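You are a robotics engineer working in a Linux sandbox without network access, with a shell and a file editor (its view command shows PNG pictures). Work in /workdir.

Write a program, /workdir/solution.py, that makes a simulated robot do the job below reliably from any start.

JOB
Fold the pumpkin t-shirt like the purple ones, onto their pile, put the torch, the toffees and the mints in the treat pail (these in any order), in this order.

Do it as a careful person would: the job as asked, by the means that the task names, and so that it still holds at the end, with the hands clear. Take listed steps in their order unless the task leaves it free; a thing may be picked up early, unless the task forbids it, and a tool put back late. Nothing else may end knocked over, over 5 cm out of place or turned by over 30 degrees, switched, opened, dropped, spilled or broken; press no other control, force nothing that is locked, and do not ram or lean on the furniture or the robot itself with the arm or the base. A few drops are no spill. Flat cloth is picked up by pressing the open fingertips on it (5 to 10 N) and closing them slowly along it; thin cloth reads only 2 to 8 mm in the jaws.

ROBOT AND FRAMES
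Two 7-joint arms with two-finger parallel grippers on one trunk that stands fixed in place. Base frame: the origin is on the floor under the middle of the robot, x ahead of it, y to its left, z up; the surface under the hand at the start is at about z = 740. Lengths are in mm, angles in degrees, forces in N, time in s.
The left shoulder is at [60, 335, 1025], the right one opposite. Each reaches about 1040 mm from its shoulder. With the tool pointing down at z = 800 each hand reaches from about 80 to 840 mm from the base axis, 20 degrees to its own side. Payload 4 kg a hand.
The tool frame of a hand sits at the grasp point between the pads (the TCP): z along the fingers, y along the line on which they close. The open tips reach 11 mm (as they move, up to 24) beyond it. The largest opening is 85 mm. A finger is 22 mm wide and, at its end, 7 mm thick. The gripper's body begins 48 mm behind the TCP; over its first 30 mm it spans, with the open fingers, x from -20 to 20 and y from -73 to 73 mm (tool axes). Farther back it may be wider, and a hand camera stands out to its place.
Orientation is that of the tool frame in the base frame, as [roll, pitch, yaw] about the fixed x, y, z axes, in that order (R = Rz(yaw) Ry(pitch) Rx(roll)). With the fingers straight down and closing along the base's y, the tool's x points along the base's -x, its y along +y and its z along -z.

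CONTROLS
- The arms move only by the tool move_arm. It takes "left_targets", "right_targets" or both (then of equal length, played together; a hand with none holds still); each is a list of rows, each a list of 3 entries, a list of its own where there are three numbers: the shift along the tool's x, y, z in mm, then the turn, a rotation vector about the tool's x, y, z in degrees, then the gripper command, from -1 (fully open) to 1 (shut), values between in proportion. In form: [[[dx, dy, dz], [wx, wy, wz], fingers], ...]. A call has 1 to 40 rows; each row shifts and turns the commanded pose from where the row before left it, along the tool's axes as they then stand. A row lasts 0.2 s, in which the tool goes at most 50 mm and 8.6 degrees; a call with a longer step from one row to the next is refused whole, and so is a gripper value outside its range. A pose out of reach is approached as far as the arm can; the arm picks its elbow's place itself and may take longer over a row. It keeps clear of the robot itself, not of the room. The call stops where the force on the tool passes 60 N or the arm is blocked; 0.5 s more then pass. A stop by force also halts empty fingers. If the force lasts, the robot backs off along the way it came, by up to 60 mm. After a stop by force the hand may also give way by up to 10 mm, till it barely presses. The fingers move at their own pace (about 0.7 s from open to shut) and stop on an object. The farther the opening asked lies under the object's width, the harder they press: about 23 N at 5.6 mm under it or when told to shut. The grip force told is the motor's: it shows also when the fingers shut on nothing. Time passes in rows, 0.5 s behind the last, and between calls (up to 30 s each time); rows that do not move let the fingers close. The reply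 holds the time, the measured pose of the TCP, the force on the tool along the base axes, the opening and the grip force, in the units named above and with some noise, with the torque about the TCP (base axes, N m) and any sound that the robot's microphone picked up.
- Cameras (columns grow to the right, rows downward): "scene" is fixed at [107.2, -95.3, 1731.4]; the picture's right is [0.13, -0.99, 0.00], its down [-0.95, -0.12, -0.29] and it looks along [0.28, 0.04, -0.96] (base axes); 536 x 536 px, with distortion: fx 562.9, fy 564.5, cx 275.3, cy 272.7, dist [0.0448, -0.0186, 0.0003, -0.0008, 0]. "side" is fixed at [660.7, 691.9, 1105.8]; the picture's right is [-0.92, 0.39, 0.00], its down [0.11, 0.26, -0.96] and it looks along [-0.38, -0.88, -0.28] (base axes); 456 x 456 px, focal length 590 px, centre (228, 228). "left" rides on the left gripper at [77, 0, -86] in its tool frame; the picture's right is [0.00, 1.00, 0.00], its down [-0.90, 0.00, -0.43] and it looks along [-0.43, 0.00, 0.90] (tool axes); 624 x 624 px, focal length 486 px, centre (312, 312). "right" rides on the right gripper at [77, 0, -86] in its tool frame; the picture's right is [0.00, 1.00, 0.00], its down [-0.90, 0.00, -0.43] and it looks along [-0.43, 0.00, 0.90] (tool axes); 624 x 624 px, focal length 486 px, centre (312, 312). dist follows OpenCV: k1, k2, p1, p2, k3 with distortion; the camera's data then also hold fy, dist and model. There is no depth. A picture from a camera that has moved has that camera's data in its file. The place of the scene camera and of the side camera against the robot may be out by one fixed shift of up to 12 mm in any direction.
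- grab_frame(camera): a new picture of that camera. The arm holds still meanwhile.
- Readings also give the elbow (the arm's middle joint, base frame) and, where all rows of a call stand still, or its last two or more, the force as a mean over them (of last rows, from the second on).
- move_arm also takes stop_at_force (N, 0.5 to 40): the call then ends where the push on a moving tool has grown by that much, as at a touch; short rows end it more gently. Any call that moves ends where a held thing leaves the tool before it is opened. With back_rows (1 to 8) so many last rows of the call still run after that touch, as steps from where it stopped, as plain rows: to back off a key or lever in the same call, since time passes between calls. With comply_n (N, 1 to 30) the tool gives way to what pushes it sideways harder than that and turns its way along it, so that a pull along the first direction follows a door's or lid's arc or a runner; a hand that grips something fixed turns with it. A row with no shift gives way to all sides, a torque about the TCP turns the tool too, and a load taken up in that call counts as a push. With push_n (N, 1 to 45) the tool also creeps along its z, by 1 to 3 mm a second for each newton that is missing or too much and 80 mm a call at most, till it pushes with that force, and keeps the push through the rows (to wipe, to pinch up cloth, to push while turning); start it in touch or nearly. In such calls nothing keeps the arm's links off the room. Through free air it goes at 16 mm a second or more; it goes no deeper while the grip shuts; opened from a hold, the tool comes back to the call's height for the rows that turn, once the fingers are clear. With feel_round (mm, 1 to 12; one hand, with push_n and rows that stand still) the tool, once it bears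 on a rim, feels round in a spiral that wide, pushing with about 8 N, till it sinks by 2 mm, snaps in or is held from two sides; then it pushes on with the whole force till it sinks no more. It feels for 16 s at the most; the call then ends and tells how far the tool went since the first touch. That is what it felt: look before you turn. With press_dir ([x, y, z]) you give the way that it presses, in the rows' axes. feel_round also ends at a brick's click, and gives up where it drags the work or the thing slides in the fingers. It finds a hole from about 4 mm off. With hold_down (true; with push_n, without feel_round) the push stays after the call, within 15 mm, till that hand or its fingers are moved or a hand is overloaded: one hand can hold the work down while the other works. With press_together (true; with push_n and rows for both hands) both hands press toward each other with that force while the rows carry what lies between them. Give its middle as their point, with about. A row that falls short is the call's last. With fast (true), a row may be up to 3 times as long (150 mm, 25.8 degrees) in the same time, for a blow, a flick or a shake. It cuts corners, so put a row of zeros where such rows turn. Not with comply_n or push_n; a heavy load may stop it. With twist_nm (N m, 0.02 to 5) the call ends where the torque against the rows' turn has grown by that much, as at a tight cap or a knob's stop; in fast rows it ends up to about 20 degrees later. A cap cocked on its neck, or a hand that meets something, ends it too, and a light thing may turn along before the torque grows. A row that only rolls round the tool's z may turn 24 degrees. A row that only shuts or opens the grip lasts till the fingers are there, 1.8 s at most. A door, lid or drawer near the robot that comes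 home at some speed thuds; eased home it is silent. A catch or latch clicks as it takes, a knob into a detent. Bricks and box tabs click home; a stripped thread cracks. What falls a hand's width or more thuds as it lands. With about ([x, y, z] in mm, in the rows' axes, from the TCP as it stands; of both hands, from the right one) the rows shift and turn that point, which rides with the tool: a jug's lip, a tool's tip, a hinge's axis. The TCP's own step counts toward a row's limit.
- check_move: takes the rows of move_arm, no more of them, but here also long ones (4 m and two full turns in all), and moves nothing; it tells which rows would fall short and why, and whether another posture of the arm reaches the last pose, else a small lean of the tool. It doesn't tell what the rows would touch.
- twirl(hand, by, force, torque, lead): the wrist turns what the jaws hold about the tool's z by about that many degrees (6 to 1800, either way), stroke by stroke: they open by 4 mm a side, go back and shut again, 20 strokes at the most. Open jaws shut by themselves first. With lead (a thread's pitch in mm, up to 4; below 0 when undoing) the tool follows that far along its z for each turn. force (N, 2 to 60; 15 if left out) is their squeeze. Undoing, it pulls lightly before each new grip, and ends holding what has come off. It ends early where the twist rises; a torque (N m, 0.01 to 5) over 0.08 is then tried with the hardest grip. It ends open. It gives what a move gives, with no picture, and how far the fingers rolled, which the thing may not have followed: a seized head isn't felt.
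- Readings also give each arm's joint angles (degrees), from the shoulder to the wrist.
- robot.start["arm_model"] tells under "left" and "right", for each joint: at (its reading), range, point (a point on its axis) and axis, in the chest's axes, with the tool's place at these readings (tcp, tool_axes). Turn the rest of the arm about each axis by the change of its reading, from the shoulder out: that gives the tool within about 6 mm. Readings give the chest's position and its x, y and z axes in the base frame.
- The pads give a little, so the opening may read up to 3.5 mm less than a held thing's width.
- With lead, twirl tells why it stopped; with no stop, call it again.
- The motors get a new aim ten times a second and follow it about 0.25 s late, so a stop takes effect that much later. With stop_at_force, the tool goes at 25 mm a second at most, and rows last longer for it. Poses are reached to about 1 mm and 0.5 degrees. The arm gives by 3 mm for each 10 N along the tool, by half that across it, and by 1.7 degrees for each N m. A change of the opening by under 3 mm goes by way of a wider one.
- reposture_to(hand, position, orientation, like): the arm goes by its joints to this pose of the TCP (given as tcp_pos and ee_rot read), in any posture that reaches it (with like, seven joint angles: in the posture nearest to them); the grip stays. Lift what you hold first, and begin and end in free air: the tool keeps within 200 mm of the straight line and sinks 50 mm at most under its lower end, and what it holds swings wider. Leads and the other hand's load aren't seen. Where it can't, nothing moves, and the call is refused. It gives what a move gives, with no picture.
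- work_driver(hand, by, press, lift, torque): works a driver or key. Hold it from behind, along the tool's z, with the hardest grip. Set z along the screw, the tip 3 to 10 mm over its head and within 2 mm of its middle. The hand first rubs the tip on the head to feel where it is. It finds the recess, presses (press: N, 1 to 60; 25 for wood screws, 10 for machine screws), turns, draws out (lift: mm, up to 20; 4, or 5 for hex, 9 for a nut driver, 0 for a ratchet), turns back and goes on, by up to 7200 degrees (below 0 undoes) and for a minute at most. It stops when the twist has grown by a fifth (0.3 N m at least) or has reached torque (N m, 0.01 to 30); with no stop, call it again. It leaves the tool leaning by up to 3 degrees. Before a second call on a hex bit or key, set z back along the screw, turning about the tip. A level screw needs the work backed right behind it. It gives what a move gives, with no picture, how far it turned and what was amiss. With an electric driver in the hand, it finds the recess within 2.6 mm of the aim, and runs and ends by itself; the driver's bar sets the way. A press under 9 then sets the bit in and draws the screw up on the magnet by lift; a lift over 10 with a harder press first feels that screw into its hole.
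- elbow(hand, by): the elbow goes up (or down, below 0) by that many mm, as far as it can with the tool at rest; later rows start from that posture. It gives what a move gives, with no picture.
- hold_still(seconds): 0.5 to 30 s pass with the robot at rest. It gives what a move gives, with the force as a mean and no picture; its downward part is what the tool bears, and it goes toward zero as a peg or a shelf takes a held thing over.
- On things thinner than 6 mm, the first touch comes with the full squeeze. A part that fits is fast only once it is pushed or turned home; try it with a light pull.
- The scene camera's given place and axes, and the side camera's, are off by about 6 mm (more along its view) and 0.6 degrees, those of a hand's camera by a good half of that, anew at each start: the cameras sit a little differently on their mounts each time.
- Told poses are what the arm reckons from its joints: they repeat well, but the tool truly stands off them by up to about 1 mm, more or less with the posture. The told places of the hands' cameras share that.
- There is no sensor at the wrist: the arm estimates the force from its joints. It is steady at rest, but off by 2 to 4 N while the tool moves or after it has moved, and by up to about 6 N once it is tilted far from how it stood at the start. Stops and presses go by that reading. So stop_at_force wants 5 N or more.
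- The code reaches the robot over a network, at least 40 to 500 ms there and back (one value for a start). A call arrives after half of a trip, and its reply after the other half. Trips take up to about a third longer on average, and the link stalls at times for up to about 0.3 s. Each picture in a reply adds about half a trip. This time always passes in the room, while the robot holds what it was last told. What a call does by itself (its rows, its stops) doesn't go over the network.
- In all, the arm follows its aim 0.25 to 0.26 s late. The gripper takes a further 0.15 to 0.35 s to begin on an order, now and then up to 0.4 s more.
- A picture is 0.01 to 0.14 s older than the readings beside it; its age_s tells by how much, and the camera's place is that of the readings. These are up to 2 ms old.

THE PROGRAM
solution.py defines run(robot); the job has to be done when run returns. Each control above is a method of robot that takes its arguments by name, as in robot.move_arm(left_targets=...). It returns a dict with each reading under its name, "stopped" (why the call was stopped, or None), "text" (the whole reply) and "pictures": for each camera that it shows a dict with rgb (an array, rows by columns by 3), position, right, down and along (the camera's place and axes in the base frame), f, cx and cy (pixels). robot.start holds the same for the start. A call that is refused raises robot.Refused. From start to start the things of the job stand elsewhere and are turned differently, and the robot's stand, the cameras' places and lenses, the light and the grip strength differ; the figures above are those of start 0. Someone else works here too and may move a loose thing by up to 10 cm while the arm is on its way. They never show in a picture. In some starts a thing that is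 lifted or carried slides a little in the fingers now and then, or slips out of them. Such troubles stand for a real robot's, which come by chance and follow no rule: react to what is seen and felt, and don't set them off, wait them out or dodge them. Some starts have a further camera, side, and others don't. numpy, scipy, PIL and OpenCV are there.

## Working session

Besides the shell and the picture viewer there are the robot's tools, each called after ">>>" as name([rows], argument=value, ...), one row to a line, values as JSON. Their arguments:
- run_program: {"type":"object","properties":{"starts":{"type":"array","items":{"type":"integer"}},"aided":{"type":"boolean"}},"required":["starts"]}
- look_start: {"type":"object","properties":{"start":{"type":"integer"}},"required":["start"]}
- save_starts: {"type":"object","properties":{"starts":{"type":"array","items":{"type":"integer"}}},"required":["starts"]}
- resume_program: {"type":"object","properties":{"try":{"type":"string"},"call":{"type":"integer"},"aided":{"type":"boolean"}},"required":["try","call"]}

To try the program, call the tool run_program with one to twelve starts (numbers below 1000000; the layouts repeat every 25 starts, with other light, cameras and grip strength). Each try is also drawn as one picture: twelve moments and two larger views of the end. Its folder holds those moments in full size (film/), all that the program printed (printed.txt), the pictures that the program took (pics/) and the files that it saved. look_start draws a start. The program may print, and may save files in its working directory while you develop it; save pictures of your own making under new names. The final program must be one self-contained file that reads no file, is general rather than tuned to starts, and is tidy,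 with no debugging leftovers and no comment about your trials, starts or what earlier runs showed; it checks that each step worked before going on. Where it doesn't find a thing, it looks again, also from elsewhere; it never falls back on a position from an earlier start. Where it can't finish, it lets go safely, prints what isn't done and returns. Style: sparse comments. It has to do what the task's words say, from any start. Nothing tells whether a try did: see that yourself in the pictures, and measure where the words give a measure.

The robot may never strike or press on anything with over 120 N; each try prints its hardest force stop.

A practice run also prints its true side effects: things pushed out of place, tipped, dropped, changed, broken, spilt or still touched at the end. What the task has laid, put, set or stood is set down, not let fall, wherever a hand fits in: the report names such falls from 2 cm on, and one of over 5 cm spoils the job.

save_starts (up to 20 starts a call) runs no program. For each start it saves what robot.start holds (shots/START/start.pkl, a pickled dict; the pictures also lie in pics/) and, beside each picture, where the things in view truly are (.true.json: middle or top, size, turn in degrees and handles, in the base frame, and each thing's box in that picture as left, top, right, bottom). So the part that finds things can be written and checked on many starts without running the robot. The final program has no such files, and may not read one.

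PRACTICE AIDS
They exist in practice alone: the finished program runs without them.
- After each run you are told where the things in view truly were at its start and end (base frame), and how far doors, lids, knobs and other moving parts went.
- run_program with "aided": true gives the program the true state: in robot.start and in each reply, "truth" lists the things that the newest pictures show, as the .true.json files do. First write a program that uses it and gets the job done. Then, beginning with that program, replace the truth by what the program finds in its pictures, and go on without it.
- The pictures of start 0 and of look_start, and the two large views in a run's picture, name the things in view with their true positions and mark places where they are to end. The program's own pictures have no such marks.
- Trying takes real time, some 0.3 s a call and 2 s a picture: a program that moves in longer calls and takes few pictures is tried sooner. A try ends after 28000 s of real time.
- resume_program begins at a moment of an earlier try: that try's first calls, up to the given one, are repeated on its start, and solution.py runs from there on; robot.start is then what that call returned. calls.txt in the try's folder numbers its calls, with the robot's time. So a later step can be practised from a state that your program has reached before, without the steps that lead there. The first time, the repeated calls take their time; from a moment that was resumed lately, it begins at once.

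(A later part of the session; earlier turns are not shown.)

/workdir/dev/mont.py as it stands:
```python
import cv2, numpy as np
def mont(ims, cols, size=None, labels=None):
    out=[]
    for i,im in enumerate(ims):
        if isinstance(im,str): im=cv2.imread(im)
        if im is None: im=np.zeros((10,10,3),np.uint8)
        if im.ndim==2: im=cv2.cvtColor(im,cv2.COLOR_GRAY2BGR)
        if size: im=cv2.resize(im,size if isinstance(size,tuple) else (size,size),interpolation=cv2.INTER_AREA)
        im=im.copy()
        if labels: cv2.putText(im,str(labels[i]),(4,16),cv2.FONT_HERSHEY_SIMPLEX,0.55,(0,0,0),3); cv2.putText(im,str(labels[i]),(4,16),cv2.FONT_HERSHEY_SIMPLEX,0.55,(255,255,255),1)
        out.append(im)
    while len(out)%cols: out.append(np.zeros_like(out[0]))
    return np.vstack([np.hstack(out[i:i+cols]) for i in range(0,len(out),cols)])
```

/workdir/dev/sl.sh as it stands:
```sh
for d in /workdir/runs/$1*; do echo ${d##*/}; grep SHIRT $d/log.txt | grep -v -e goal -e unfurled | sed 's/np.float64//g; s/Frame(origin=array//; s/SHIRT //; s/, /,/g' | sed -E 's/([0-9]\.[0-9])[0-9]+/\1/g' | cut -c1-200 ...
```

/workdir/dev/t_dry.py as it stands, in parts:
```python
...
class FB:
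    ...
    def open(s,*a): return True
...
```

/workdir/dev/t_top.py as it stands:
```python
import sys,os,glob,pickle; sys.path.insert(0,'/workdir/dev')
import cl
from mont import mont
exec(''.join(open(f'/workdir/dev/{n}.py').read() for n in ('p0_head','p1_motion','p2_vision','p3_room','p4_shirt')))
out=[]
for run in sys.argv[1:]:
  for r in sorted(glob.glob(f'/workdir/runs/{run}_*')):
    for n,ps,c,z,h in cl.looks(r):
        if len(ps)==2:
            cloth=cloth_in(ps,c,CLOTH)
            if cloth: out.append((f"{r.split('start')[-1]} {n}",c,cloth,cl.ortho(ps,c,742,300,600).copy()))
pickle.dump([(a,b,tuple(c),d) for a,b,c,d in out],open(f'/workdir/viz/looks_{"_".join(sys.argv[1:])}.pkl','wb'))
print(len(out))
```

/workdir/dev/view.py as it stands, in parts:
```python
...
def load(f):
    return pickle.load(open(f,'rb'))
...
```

View /workdir/viz/m.png

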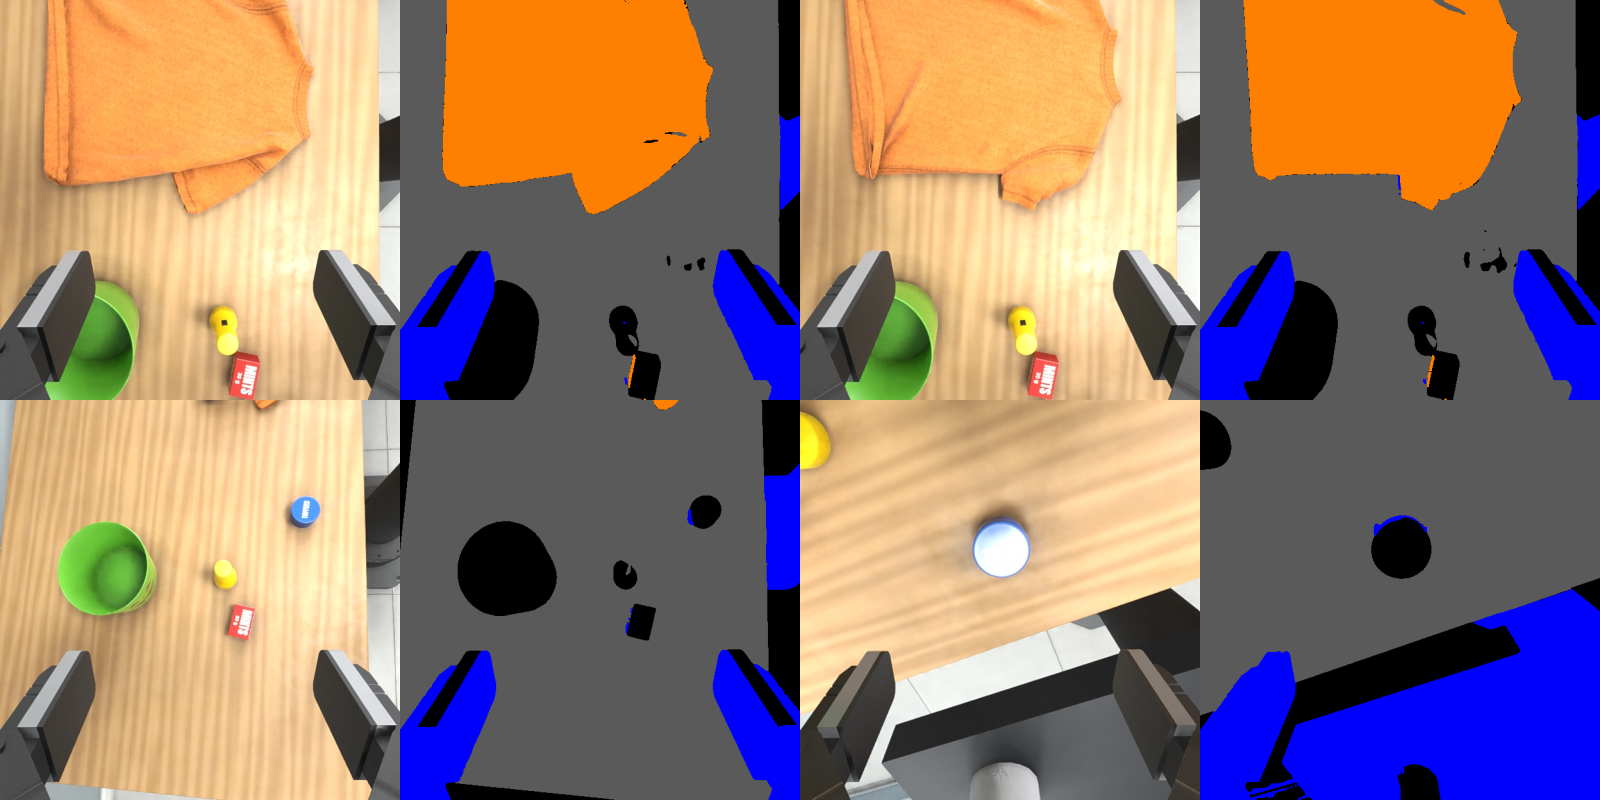

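>>> run_program(starts=[1201,1229,1257,1284,1310,1338,1214,1240,1267,1293,1319,1347], aided=true)

```text
start 1201: the program ran to its end; ended at 320 s after 158 calls; force stops 0; side effects: none; picture: runs/024_start1201/film.png
truly, at the start (base frame, mm): pumpkin t-shirt middle [569.0, -141.0, 775.0], its own corners (two of the hem, then the upper outer ends) [[525.0, -155.0, 743.0], [566.0, -154.0, 741.0], [628.0, -203.0, 741.0], [530.0, -44.0, 741.0]], the middle of its top edge [618.0, -117.0, 747.0], 21% lying open; torch middle [417.0, 285.0, 782.0], turned -63.0 degrees; treat pail top [701.0, 123.0, 744.0], turned -81.0 degrees; toffees middle [424.0, -3.0, 755.0], turned 31.0 degrees; mints middle [440.0, 135.0, 752.0], turned 91.0 degrees; treat pail middle [701.0, 123.0, 790.0], turned -81.0 degrees
truly, at the end (base frame, mm): pumpkin t-shirt middle [551.0, -583.0, 795.0], its own corners (two of the hem, then the upper outer ends) [[650.0, -538.0, 786.0], [637.0, -626.0, 792.0], [530.0, -666.0, 807.0], [535.0, -542.0, 787.0]], the middle of its top edge [666.0, -612.0, 783.0], 28% lying open; torch middle [495.0, 316.0, 782.0], turned -58.0 degrees; treat pail top [703.0, 376.0, 744.0], turned -85.0 degrees; toffees middle [559.0, 379.0, 755.0], turned 33.0 degrees; mints middle [437.0, 404.0, 752.0], turned 85.0 degrees; folded t-shirt middle [555.0, -588.0, 771.0], turned -88.0 degrees; folded t-shirt middle [565.0, -581.0, 750.0], turned -91.0 degrees

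start 1229: the program ran to its end; ended at 297 s after 157 calls; force stops 0; side effects: none; picture: runs/024_start1229/film.png
truly, at the start (base frame, mm): pumpkin t-shirt middle [670.0, -104.0, 775.0], its own corners (two of the hem, then the upper outer ends) [[625.0, -109.0, 743.0], [666.0, -116.0, 741.0], [717.0, -175.0, 741.0], [650.0, -1.0, 741.0]], the middle of its top edge [724.0, -89.0, 746.0], 20% lying open; torch middle [504.0, 169.0, 782.0], turned -8.0 degrees; treat pail top [663.0, 135.0, 744.0], turned 25.0 degrees; toffees middle [606.0, 313.0, 755.0], turned 124.0 degrees; mints middle [464.0, 253.0, 752.0], turned 56.0 degrees; treat pail middle [663.0, 135.0, 790.0], turned 25.0 degrees
truly, at the end (base frame, mm): pumpkin t-shirt middle [643.0, -383.0, 764.0], its own corners (two of the hem, then the upper outer ends) [[698.0, -241.0, 749.0], [755.0, -361.0, 747.0], [646.0, -637.0, 791.0], [612.0, -264.0, 751.0]], the middle of its top edge [750.0, -405.0, 771.0], 44% lying open; torch middle [569.0, 484.0, 782.0], turned -1.0 degrees; treat pail top [655.0, 381.0, 744.0], turned 20.0 degrees; toffees middle [502.0, 373.0, 755.0], turned 153.0 degrees; mints middle [478.0, 454.0, 752.0], turned 61.0 degrees; folded t-shirt middle [655.0, -535.0, 771.0], turned -89.0 degrees; folded t-shirt middle [665.0, -531.0, 750.0], turned -91.0 degrees

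start 1257: the program ran to its end; ended at 365 s after 172 calls; force stops 0; side effects: none; picture: runs/024_start1257/film.png
truly, at the start (base frame, mm): pumpkin t-shirt middle [547.0, -256.0, 775.0], its own corners (two of the hem, then the upper outer ends) [[503.0, -244.0, 743.0], [538.0, -265.0, 741.0], [563.0, -340.0, 741.0], [566.0, -153.0, 741.0]], the middle of its top edge [602.0, -262.0, 746.0], 20% lying open; torch middle [327.0, 178.0, 782.0], turned 152.0 degrees; treat pail top [627.0, 197.0, 744.0], turned -98.0 degrees; toffees middle [431.0, 145.0, 755.0], turned 169.0 degrees; mints middle [520.0, 11.0, 752.0], turned 24.0 degrees; treat pail middle [627.0, 197.0, 790.0], turned -98.0 degrees
truly, at the end (base frame, mm): pumpkin t-shirt middle [493.0, -588.0, 797.0], its own corners (two of the hem, then the upper outer ends) [[533.0, -550.0, 795.0], [579.0, -629.0, 808.0], [451.0, -643.0, 791.0], [449.0, -559.0, 786.0]], the middle of its top edge [582.0, -608.0, 798.0], 25% lying open; torch middle [434.0, 314.0, 782.0], turned 149.0 degrees; treat pail top [628.0, 373.0, 744.0], turned -99.0 degrees; toffees middle [478.0, 393.0, 755.0], turned -160.0 degrees; mints middle [794.0, 326.0, 752.0], turned 29.0 degrees; folded t-shirt middle [505.0, -585.0, 771.0], turned -89.0 degrees; folded t-shirt middle [515.0, -580.0, 750.0], turned -91.0 degrees

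start 1284: the program ran to its end; ended at 339 s after 159 calls; force stops 0; side effects: none; picture: runs/024_start1284/film.png
truly, at the start (base frame, mm): pumpkin t-shirt middle [607.0, -246.0, 775.0], its own corners (two of the hem, then the upper outer ends) [[562.0, -259.0, 743.0], [604.0, -259.0, 741.0], [664.0, -309.0, 741.0], [570.0, -148.0, 741.0]], the middle of its top edge [657.0, -223.0, 746.0], 20% lying open; torch middle [439.0, 146.0, 782.0], turned -3.0 degrees; treat pail top [689.0, 166.0, 744.0], turned -126.0 degrees; toffees middle [471.0, 284.0, 755.0], turned 118.0 degrees; mints middle [474.0, -47.0, 752.0], turned -127.0 degrees; treat pail middle [689.0, 166.0, 790.0], turned -126.0 degrees
truly, at the end (base frame, mm): pumpkin t-shirt middle [598.0, -593.0, 795.0], its own corners (two of the hem, then the upper outer ends) [[690.0, -519.0, 793.0], [685.0, -629.0, 795.0], [573.0, -679.0, 796.0], [593.0, -497.0, 794.0]], the middle of its top edge [715.0, -624.0, 783.0], 29% lying open; torch middle [541.0, 348.0, 782.0], turned -4.0 degrees; treat pail top [690.0, 377.0, 744.0], turned -128.0 degrees; toffees middle [437.0, 367.0, 755.0], turned 115.0 degrees; mints middle [497.0, 452.0, 752.0], turned -120.0 degrees; folded t-shirt middle [605.0, -586.0, 771.0], turned -89.0 degrees

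start 1310: the program crashed; ended at 344 s after 160 calls; force stops 0; side effects: none; picture: runs/024_start1310/film.png
truly, at the start (base frame, mm): pumpkin t-shirt middle [496.0, -272.0, 775.0], its own corners (two of the hem, then the upper outer ends) [[451.0, -284.0, 743.0], [492.0, -285.0, 741.0], [551.0, -337.0, 741.0], [461.0, -173.0, 741.0]], the middle of its top edge [546.0, -250.0, 746.0], 20% lying open; torch middle [430.0, 91.0, 782.0], turned -24.0 degrees; treat pail top [594.0, 55.0, 744.0], turned -111.0 degrees; toffees middle [335.0, 144.0, 755.0], turned 133.0 degrees; mints middle [431.0, 10.0, 752.0], turned 124.0 degrees; treat pail middle [594.0, 55.0, 790.0], turned -111.0 degrees
truly, at the end (base frame, mm): pumpkin t-shirt middle [488.0, -19.0, 754.0], its own corners (two of the hem, then the upper outer ends) [[542.0, 12.0, 749.0], [575.0, -69.0, 748.0], [475.0, -77.0, 749.0], [454.0, 45.0, 749.0]], the middle of its top edge [586.0, -15.0, 757.0], 26% lying open; torch middle [450.0, 403.0, 782.0], turned -26.0 degrees; treat pail top [596.0, 375.0, 744.0], turned -115.0 degrees; toffees middle [410.0, 421.0, 755.0], turned -147.0 degrees; mints middle [750.0, 327.0, 752.0], turned 120.0 degrees; folded t-shirt middle [505.0, -684.0, 771.0], turned -89.0 degrees; folded t-shirt middle [515.0, -680.0, 750.0], turned -91.0 degrees
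Traceback (most recent call last):
  File "solution.py", line 1253, in run
    c = sh.look_at(goal.origin, top + 12); note("SHIRT piled", bx(box_of(c.outline), goal), goal)
                                                                         ^^^^^^^^^
AttributeError: 'NoneType' object has no attribute 'outline'

start 1338: the program ran to its end; ended at 350 s after 159 calls; force stops 0; side effects: none; picture: runs/024_start1338/film.png
truly, at the start (base frame, mm): pumpkin t-shirt middle [490.0, -112.0, 775.0], its own corners (two of the hem, then the upper outer ends) [[444.0, -106.0, 743.0], [482.0, -122.0, 741.0], [517.0, -193.0, 741.0], [496.0, -7.0, 741.0]], the middle of its top edge [545.0, -111.0, 746.0], 21% lying open; torch middle [410.0, 369.0, 782.0], turned 76.0 degrees; treat pail top [687.0, 107.0, 744.0], turned -66.0 degrees; toffees middle [530.0, 187.0, 755.0], turned 92.0 degrees; mints middle [479.0, 263.0, 752.0], turned 111.0 degrees; treat pail middle [687.0, 107.0, 790.0], turned -66.0 degrees
truly, at the end (base frame, mm): pumpkin t-shirt middle [506.0, -472.0, 791.0], its own corners (two of the hem, then the upper outer ends) [[482.0, -440.0, 830.0], [544.0, -553.0, 813.0], [504.0, -503.0, 805.0], [561.0, -297.0, 750.0]], the middle of its top edge [542.0, -446.0, 770.0], 25% lying open; torch middle [410.0, 369.0, 782.0], turned 76.0 degrees; treat pail top [696.0, 378.0, 744.0], turned -63.0 degrees; toffees middle [464.0, 442.0, 755.0], turned 103.0 degrees; mints middle [525.0, 361.0, 752.0], turned 108.0 degrees; folded t-shirt middle [505.0, -544.0, 771.0], turned -86.0 degrees; folded t-shirt middle [515.0, -532.0, 750.0], turned -91.0 degrees

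start 1214: the program ran to its end; ended at 351 s after 158 calls; force stops 0; side effects: none; picture: runs/024_start1214/film.png
truly, at the start (base frame, mm): pumpkin t-shirt middle [518.0, -269.0, 775.0], its own corners (two of the hem, then the upper outer ends) [[478.0, -292.0, 743.0], [519.0, -282.0, 741.0], [589.0, -318.0, 741.0], [460.0, -183.0, 741.0]], the middle of its top edge [562.0, -235.0, 746.0], 21% lying open; torch middle [435.0, -54.0, 782.0], turned 67.0 degrees; treat pail top [636.0, 90.0, 744.0], turned -123.0 degrees; toffees middle [477.0, 26.0, 755.0], turned -39.0 degrees; mints middle [385.0, 116.0, 752.0], turned 84.0 degrees; treat pail middle [636.0, 90.0, 790.0], turned -123.0 degrees
truly, at the end (base frame, mm): pumpkin t-shirt middle [534.0, -634.0, 797.0], its own corners (two of the hem, then the upper outer ends) [[560.0, -572.0, 803.0], [639.0, -703.0, 788.0], [498.0, -655.0, 790.0], [482.0, -592.0, 787.0]], the middle of its top edge [623.0, -664.0, 801.0], 25% lying open; torch middle [794.0, 313.0, 782.0], turned 67.0 degrees; treat pail top [649.0, 370.0, 744.0], turned -118.0 degrees; toffees middle [494.0, 407.0, 755.0], turned -39.0 degrees; mints middle [435.0, 325.0, 752.0], turned 88.0 degrees; folded t-shirt middle [556.0, -644.0, 771.0], turned -87.0 degrees; folded t-shirt middle [565.0, -632.0, 750.0], turned -91.0 degrees

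start 1240: the program ran to its end; ended at 360 s after 161 calls; force stops 0; side effects: none; picture: runs/024_start1240/film.png
truly, at the start (base frame, mm): pumpkin t-shirt middle [447.0, -162.0, 775.0], its own corners (two of the hem, then the upper outer ends) [[403.0, -174.0, 743.0], [444.0, -175.0, 741.0], [503.0, -227.0, 741.0], [413.0, -64.0, 741.0]], the middle of its top edge [498.0, -140.0, 746.0], 21% lying open; torch middle [426.0, 267.0, 782.0], turned 34.0 degrees; treat pail top [590.0, 123.0, 744.0], turned -88.0 degrees; toffees middle [259.0, 266.0, 755.0], turned 4.0 degrees; mints middle [405.0, 182.0, 752.0], turned 35.0 degrees; treat pail middle [590.0, 123.0, 790.0], turned -88.0 degrees
truly, at the end (base frame, mm): pumpkin t-shirt middle [438.0, -536.0, 795.0], its own corners (two of the hem, then the upper outer ends) [[484.0, -399.0, 771.0], [547.0, -598.0, 783.0], [404.0, -617.0, 795.0], [427.0, -465.0, 792.0]], the middle of its top edge [538.0, -555.0, 789.0], 28% lying open; torch middle [435.0, 359.0, 782.0], turned 34.0 degrees; treat pail top [587.0, 374.0, 744.0], turned -87.0 degrees; toffees middle [421.0, 455.0, 755.0], turned -2.0 degrees; mints middle [511.0, 508.0, 752.0], turned 36.0 degrees; folded t-shirt middle [455.0, -535.0, 771.0], turned -89.0 degrees; folded t-shirt middle [465.0, -531.0, 750.0], turned -91.0 degrees

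start 1267: the program ran to its end; ended at 345 s after 163 calls; force stops 0; side effects: none; picture: runs/024_start1267/film.png
truly, at the start (base frame, mm): pumpkin t-shirt middle [483.0, -316.0, 775.0], its own corners (two of the hem, then the upper outer ends) [[439.0, -302.0, 743.0], [474.0, -325.0, 741.0], [495.0, -401.0, 741.0], [508.0, -215.0, 741.0]], the middle of its top edge [538.0, -325.0, 747.0], 20% lying open; torch middle [334.0, 109.0, 782.0], turned 77.0 degrees; treat pail top [516.0, 137.0, 744.0], turned 168.0 degrees; toffees middle [328.0, -103.0, 755.0], turned 131.0 degrees; mints middle [294.0, 229.0, 752.0], turned 103.0 degrees; treat pail middle [516.0, 137.0, 790.0], turned 168.0 degrees
truly, at the end (base frame, mm): pumpkin t-shirt middle [446.0, -634.0, 797.0], its own corners (two of the hem, then the upper outer ends) [[501.0, -606.0, 793.0], [538.0, -677.0, 785.0], [428.0, -694.0, 790.0], [432.0, -583.0, 786.0]], the middle of its top edge [543.0, -655.0, 783.0], 26% lying open; torch middle [419.0, 462.0, 782.0], turned 76.0 degrees; treat pail top [527.0, 369.0, 744.0], turned 170.0 degrees; toffees middle [780.0, 317.0, 755.0], turned 127.0 degrees; mints middle [677.0, 322.0, 752.0], turned 104.0 degrees; folded t-shirt middle [456.0, -641.0, 771.0], turned -87.0 degrees; folded t-shirt middle [465.0, -631.0, 750.0], turned -91.0 degrees

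start 1293: the program ran to its end; ended at 371 s after 170 calls; force stops 0; side effects: none; picture: runs/024_start1293/film.png
truly, at the start (base frame, mm): pumpkin t-shirt middle [681.0, -328.0, 775.0], its own corners (two of the hem, then the upper outer ends) [[639.0, -348.0, 743.0], [680.0, -341.0, 741.0], [748.0, -381.0, 741.0], [629.0, -238.0, 741.0]], the middle of its top edge [727.0, -297.0, 747.0], 21% lying open; torch middle [575.0, -60.0, 782.0], turned -26.0 degrees; treat pail top [721.0, 33.0, 744.0], turned -126.0 degrees; toffees middle [670.0, 298.0, 755.0], turned 96.0 degrees; mints middle [554.0, 16.0, 752.0], turned 162.0 degrees
truly, at the end (base frame, mm): pumpkin t-shirt middle [646.0, -629.0, 797.0], its own corners (two of the hem, then the upper outer ends) [[667.0, -563.0, 796.0], [693.0, -678.0, 801.0], [602.0, -716.0, 798.0], [654.0, -509.0, 778.0]], the middle of its top edge [733.0, -681.0, 797.0], 26% lying open; torch middle [586.0, 403.0, 782.0], turned -27.0 degrees; treat pail top [720.0, 373.0, 744.0], turned -125.0 degrees; toffees middle [542.0, 387.0, 755.0], turned 145.0 degrees; mints middle [482.0, 370.0, 752.0], turned 170.0 degrees; folded t-shirt middle [655.0, -634.0, 771.0], turned -89.0 degrees; folded t-shirt middle [665.0, -630.0, 750.0], turned -91.0 degrees

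start 1319: the program ran to its end; ended at 373 s after 181 calls; force stops 0; side effects: none; picture: runs/024_start1319/film.png
truly, at the start (base frame, mm): pumpkin t-shirt middle [481.0, -249.0, 775.0], its own corners (two of the hem, then the upper outer ends) [[437.0, -235.0, 743.0], [472.0, -258.0, 741.0], [494.0, -333.0, 741.0], [504.0, -147.0, 741.0]], the middle of its top edge [536.0, -257.0, 746.0], 21% lying open; torch middle [398.0, 120.0, 782.0], turned -162.0 degrees; treat pail top [563.0, 83.0, 744.0], turned -77.0 degrees; toffees middle [401.0, -13.0, 755.0], turned 36.0 degrees; mints middle [504.0, 219.0, 752.0], turned 142.0 degrees; treat pail middle [563.0, 83.0, 790.0], turned -77.0 degrees
truly, at the end (base frame, mm): pumpkin t-shirt middle [491.0, -641.0, 796.0], its own corners (two of the hem, then the upper outer ends) [[530.0, -579.0, 789.0], [583.0, -692.0, 789.0], [481.0, -679.0, 789.0], [503.0, -546.0, 801.0]], the middle of its top edge [587.0, -673.0, 793.0], 26% lying open; torch middle [707.0, 312.0, 782.0], turned -162.0 degrees; treat pail top [556.0, 373.0, 744.0], turned -77.0 degrees; toffees middle [796.0, 322.0, 755.0], turned 34.0 degrees; mints middle [421.0, 445.0, 752.0], turned 137.0 degrees; folded t-shirt middle [505.0, -635.0, 771.0], turned -89.0 degrees; folded t-shirt middle [515.0, -630.0, 750.0], turned -91.0 degrees

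start 1347: the program ran to its end; ended at 325 s after 160 calls; force stops 0; side effects: none; picture: runs/024_start1347/film.png
truly, at the start (base frame, mm): pumpkin t-shirt middle [549.0, -196.0, 775.0], its own corners (two of the hem, then the upper outer ends) [[503.0, -195.0, 743.0], [543.0, -207.0, 741.0], [584.0, -274.0, 741.0], [545.0, -92.0, 741.0]], the middle of its top edge [604.0, -190.0, 747.0], 21% lying open; torch middle [510.0, -10.0, 782.0], turned -98.0 degrees; treat pail top [716.0, 82.0, 744.0], turned -127.0 degrees; toffees middle [421.0, -10.0, 755.0], turned 64.0 degrees; mints middle [502.0, 222.0, 752.0], turned 10.0 degrees; treat pail middle [716.0, 82.0, 790.0], turned -127.0 degrees
truly, at the end (base frame, mm): pumpkin t-shirt middle [558.0, -507.0, 768.0], its own corners (two of the hem, then the upper outer ends) [[607.0, -355.0, 758.0], [662.0, -456.0, 752.0], [523.0, -741.0, 775.0], [512.0, -420.0, 759.0]], the middle of its top edge [664.0, -553.0, 773.0], 43% lying open; torch middle [582.0, 403.0, 782.0], turned -98.0 degrees; treat pail top [720.0, 371.0, 744.0], turned -125.0 degrees; toffees middle [433.0, 379.0, 755.0], turned 69.0 degrees; mints middle [519.0, 340.0, 752.0], turned 42.0 degrees; folded t-shirt middle [555.0, -635.0, 771.0], turned -89.0 degrees; folded t-shirt middle [565.0, -631.0, 750.0], turned -91.0 degrees
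```

```bash
cd /workdir; python3 dev/cl.py 024 190 "(1201,1214,1229,1240,1257,1267)"; sh dev/sl.sh 024; grep -c "left the tool" runs/024*/log.txt | tr '\n' ' '
```

```text
024_start1201
V0 [376.  36.] a-4.5 m18.5 A122 p0 L426 W159,-238 [[89,109,145,128,143,157],[-146,-215,-217,-162,-160,-159]]
V0 [342. -43.] a5.7 m4.7 A142 p0 L450 W231,-204 [[140,220,213,156,155,156],[-143,-184,-204,-159,-159,-160]]
V0 [336. -11.] a2.2 m3.0 A140 p0 L449 W186,-203 [[149,183,170,156,156,157],[-149,-188,-202,-160,-160,-158]]
sides [336. -11.] a2.2 m69.5 A80 p0 L460 W101,-92 [[87,93,94,98,99,97],[-77,-83,-85,-90,-92,-89]]
half [674.   4.] a4.0 213x196 f0.9
staged [ -2. 588.] a2.2 213x193 f0.9
piled [13.  5.] a0.4 220x202 f0.9 ([ 553.5,-584.6]),angle=(-0.4))
024_start1214
V0 [403.  63.] a-10.4 m15.2 A119 p0 L413 W162,-240 [[97,111,138,140,154,80],[-156,-233,-214,-158,-157,-153]]
V0 [384.  40.] a-6.3 m3.1 A131 p0 L421 W218,-221 [[126,200,203,161,162,44],[-154,-200,-214,-164,-162,-162]]
V0 [379.  50.] a-7.9 m4.2 A128 p0 L421 W192,-219 [[115,182,191,162,163,63],[-156,-198,-210,-162,-162,-161]]
sides [379.  50.] a-7.9 m63.5 A70 p0 L438 W95,-97 [[85,91,95,94,92,69],[-78,-88,-92,-96,-96,-90]]
half [690.   5.] a-8.7 218x197 f0.8
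staged [ 29. 633.] a-12.7 216x203 f0.8
piled [-10.  -2.] a-1.4 209x216 f0.8 ([ 552.6,-633.2]),angle=(2.2))
024_start1229
V1 [472.  18.] a-1.6 m6.5 A131 p0 L438 W185,-222 [[143,179,166,156,154,156],[-134,-222,-198,-158,-160,-164]]
V1 [465. -26.] a1.0 m2.6 A137 p0 L439 W194,-207 [[156,191,173,161,159,153],[-143,-191,-199,-157,-157,-159]]
V1 [466. -22.] a4.3 m2.6 A139 p0 L439 W198,-205 [[143,193,173,160,161,162],[-150,-195,-202,-163,-162,-162]]
sides [466. -22.] a4.3 m52.2 A85 p0 L450 W109,-103 [[100,108,105,109,106,95],[-86,-103,-94,-96,-98,-95]]
half [804.   1.] a7.6 220x246 f0.7
staged [ 19. 526.] a-1.2 223x231 f0.8
piled [14. 78.] a-0.1 186x365 f0.6 ([ 650.6,-533.5]),angle=(1.6))
024_start1240
V1 [373.  16.] a-3.2 m3.0 A138 p0 L420 W241,-238 [[164,239,217,164,164,153],[-141,-216,-218,-160,-159,-158]]
V1 [372.  19.] a-3.6 m2.1 A134 p0 L425 W203,-216 [[160,187,202,164,163,154],[-147,-193,-215,-163,-161,-161]]
V1 [368.  30.] a-4.1 m1.9 A134 p0 L425 W209,-211 [[160,189,209,163,165,155],[-148,-195,-211,-161,-159,-156]]
sides [368.  30.] a-4.1 m53.7 A75 p0 L434 W109,-105 [[84,109,100,94,94,84],[-77,-104,-91,-94,-96,-92]]
half [687.   8.] a-3.6 215x195 f0.8
staged [ -6. 546.] a-1.8 211x205 f0.8
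piled [-3. 15.] a1.0 205x243 f0.7 ([ 453.3,-535.8]),angle=(-0.3))
024_start1257
V2 [394.  35.] a-5.5 m6.8 A123 p0 L406 W170,-243 [[108,156,170,157,158,-7],[-148,-229,-218,-161,-162,-159]]
V2 [380.  30.] a-5.0 m4.3 A127 p0 L414 W189,-221 [[118,178,189,161,163,11],[-143,-204,-211,-162,-162,-162]]
V2 [394.  50.] a-8.0 m2.6 A128 p0 L412 W195,-218 [[127,190,194,165,165,2],[-151,-204,-207,-161,-159,-161]]
sides [394.  50.] a-8.0 m69.0 A69 p0 L417 W97,-94 [[91,91,92,96,96,17],[-73,-83,-87,-93,-93,-82]]
half [698.   5.] a-9.5 194x196 f0.9
staged [ 29. 592.] a-12.7 193x195 f0.8
piled [ 3. -0.] a-10.1 196x201 f0.8 ([ 505.6,-587.8]),angle=(2.5))
024_start1267
V2 [376.  67.] a-9.7 m5.2 A138 p0 L429 W237,-244 [[147,236,212,157,160,137],[-172,-244,-214,-162,-161,-161]]
V2 [362.  44.] a-6.9 m1.0 A135 p0 L432 W205,-205 [[149,188,201,165,166,153],[-163,-203,-188,-162,-162,-161]]
V2 [365.  36.] a-6.0 m1.5 A134 p0 L427 W204,-195 [[148,188,200,164,165,154],[-156,-195,-189,-162,-162,-161]]
sides [365.  36.] a-6.0 m56.3 A77 p0 L441 W116,-93 [[90,109,108,103,105,97],[-76,-82,-86,-87,-91,-92]]
half [686.  13.] a-6.9 212x202 f0.8
staged [  3. 646.] a-3.2 209x196 f0.8
piled [5. 3.] a-1.5 205x206 f0.8 ([ 454.8,-631.8]),angle=(0.9))
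024_start1284
V3 [440.  54.] a-8.3 m7.1 A124 p0 L419 W163,-237 [[112,132,153,159,162,132],[-136,-234,-213,-154,-153,-152]]
V3 [410. -27.] a3.4 m2.6 A142 p0 L442 W243,-212 [[149,232,222,154,150,146],[-162,-197,-212,-162,-161,-159]]
V3 [388. -11.] a2.5 m2.6 A141 p0 L447 W189,-213 [[145,180,183,155,153,151],[-159,-195,-213,-162,-163,-163]]
sides [388. -11.] a2.5 m60.8 A79 p0 L453 W113,-89 [[89,102,96,99,100,99],[-70,-80,-84,-86,-88,-88]]
half [720.  19.] a3.4 216x197 f0.9
staged [ -5. 603.] a-2.2 205x200 f0.9
piled [11. -4.] a1.7 227x219 f0.8 ([ 603.5,-585. ]),angle=(0.0))
024_start1293
V3 [492.  36.] a-6.0 m7.2 A125 p0 L413 W201,-232 [[115,166,200,148,157,35],[-148,-232,-209,-154,-155,-156]]
V3 [495.  37.] a-6.8 m2.9 A126 p0 L411 W195,-210 [[149,184,186,163,162,5],[-147,-193,-202,-159,-160,-163]]
V3 [497.  38.] a-6.7 m2.2 A126 p0 L409 W194,-206 [[153,175,193,166,166,-16],[-144,-192,-200,-161,-161,-164]]
sides [497.  38.] a-6.7 m49.7 A72 p0 L417 W119,-95 [[84,98,110,99,102,14],[-79,-94,-89,-89,-90,-79]]
half [810.  19.] a-3.2 212x208 f0.8
staged [ -5. 648.] a-9.0 201x219 f0.8
piled [9. 9.] a-10.1 200x234 f0.8 ([ 653.,-635.]),angle=(-0.2))
024_start1310
V4 [385.  42.] a-7.8 m4.4 A136 p0 L425 W240,-237 [[154,240,216,165,162,115],[-144,-234,-213,-154,-155,-154]]
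V4 [372.  39.] a-6.9 m3.7 A132 p0 L426 W213,-211 [[155,188,212,164,162,139],[-146,-199,-189,-156,-157,-159]]
V4 [368.  38.] a-6.0 m2.9 A133 p0 L425 W214,-199 [[153,190,212,164,164,154],[-144,-192,-191,-160,-160,-161]]
sides [368.  38.] a-6.0 m68.5 A74 p0 L435 W103,-100 [[89,88,87,93,97,92],[-81,-89,-93,-94,-98,-91]]
half [688.  -1.] a-4.3 213x211 f0.8
staged [ -2. 683.] a-4.5 205x209 f0.8
024_start1319
V4 [386.  50.] a-8.4 m4.7 A133 p0 L421 W229,-241 [[139,229,206,159,158,100],[-146,-236,-214,-157,-158,-157]]
V4 [372.  45.] a-7.2 m2.1 A135 p0 L427 W200,-232 [[156,187,194,165,166,116],[-150,-213,-208,-161,-161,-161]]
V4 [374.  42.] a-6.9 m1.4 A135 p0 L424 W211,-215 [[156,193,211,164,163,134],[-153,-211,-198,-163,-163,-165]]
sides [374.  42.] a-6.9 m64.6 A73 p0 L433 W106,-91 [[79,106,95,98,102,84],[-87,-87,-87,-89,-89,-87]]
half [692.  21.] a-6.0 209x206 f0.8
staged [ 15. 649.] a-11.7 205x204 f0.8
piled [-1. -6.] a-5.6 203x220 f0.8 ([ 501.9,-633.6]),angle=(1.7))
024_start1338
V5 [ 399. -146.] a44.8 m18.6 A91 p0 L388 W184,-202 [[50,106,165,165,105],[-110,-200,-183,-157,-90]]
V5 [ 436. -216.] a38.5 m9.4 A118 p2982 L464 W326,-131 [[156,223,302,298,221,133],[19,-88,-128,-127,-94,-10]]
V5 [377.  56.] a-17.4 m13.1 A100 p2741 L418 W133,-222 [[83,125,131,129,105,51],[-92,-222,-211,-187,-129,-71]]
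sides [377.  56.] a-17.4 m38.5 A81 p1412 L421 W166,-102 [[74,133,138,144,138,154],[-85,-102,-91,-77,-55,-38]]
half [672.  10.] a-13.7 239x237 f0.8
staged [  7. 535.] a-18.3 254x250 f0.7
piled [10. 58.] a0.0 147x331 f0.6 ([ 499.7,-533.1]),angle=(-0.0))
024_start1347
V5 [396.  42.] a-8.0 m6.9 A124 p0 L414 W208,-221 [[146,205,173,159,159,45],[-129,-220,-199,-147,-148,-149]]
V5 [341.  10.] a-2.3 m3.1 A137 p0 L436 W207,-237 [[142,180,201,156,158,147],[-163,-223,-211,-153,-155,-155]]
V5 [344.  -1.] a0.5 m1.2 A142 p0 L447 W219,-207 [[155,199,198,154,154,154],[-154,-187,-207,-161,-163,-164]]
sides [344.  -1.] a0.5 m58.3 A82 p0 L456 W101,-108 [[89,92,94,99,101,96],[-85,-104,-95,-92,-91,-91]]
half [698.  -7.] a0.0 237x236 f0.7
staged [ 21. 622.] a-6.5 225x240 f0.7
piled [30. 82.] a6.7 196x361 f0.6 ([ 551.7,-634.6]),angle=(2.1))
runs/024_start1201/log.txt:0 runs/024_start1214/log.txt:0 runs/024_start1229/log.txt:0 runs/024_start1240/log.txt:0 runs/024_start1257/log.txt:0 runs/024_start1267/log.txt:0 runs/024_start1284/log.txt:0 runs/024_start1293/log.txt:0 runs/024_start1310/log.txt:1 runs/024_start1319/log.txt:1 runs/024_start1338/log.txt:0 runs/024_start1347/log.txt:0 
```

View /workdir/viz/m.png

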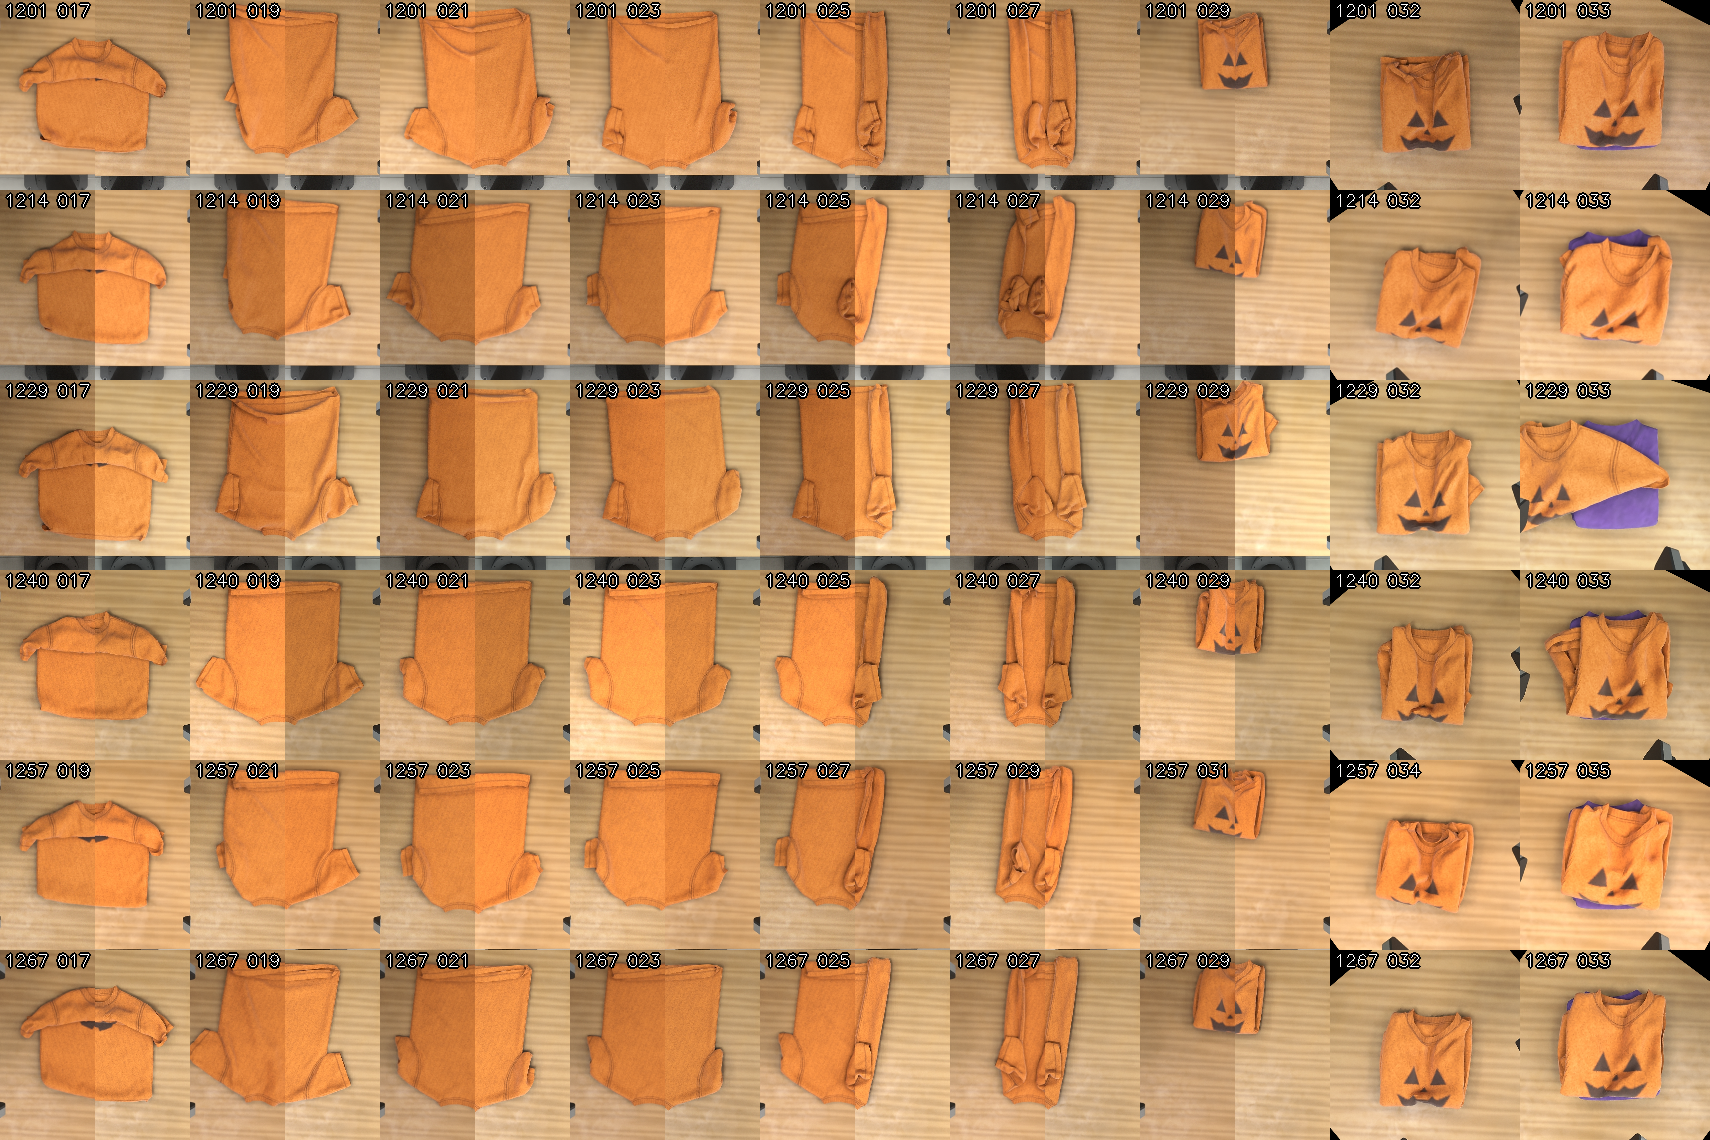

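```bash
cd /workdir; python3 dev/cl.py 024 190 "(1284,1293,1310,1319,1338,1347)"; cp viz/m.png viz/m1.png; python3 dev/t_top.py 024; cat > dev/t_z.py <<'EOF'
import sys,pickle,cv2,numpy as np; sys.path.insert(0,'/workdir/dev')
from mont import mont
L=pickle.load(open('/workdir/viz/looks_024.pkl','rb'))
ims,labs=[],[]
for st in ('1201','1214','1229','1240','1267','1284','1310','1347'):
    l=[x for x in L if x[0].startswith(st)]
    for k in (1,2,3):
        im=l[k][3]; ims.append(im[300:560,20:580]); labs.append(l[k][0])
cv2.imwrite('/workdir/viz/m.png',mont(ims,3,(504,234),labs))
EOF
python3 dev/t_z.py; grep "left the tool" runs/024*/log.txt | cut -c1-260
```

```text
84
runs/024_start1310/log.txt:#155 [335.7 1994s] tow SHORT r:[498,-129,762] y1 l[0,0] F[0.1,0.7,0.4] g0.0 j[19,43,-9,98,9,40,-32] !! stopped in row 5 (right hand): the held thing left the tool; the commanded pose is now the measured one STOP stopped in row 5 (rig
runs/024_start1319/log.txt:#44 [73.6 106s] bring<shift_treat<make_room SHORT l:[604,207,760] y-46 l[8,-9] F[-0.8,-0.5,0.9] g0.0 j[-20,57,-50,92,50,44,-1] !! stopped in row 16 (left hand): the held thing left the tool; the commanded pose is now the measured one
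```

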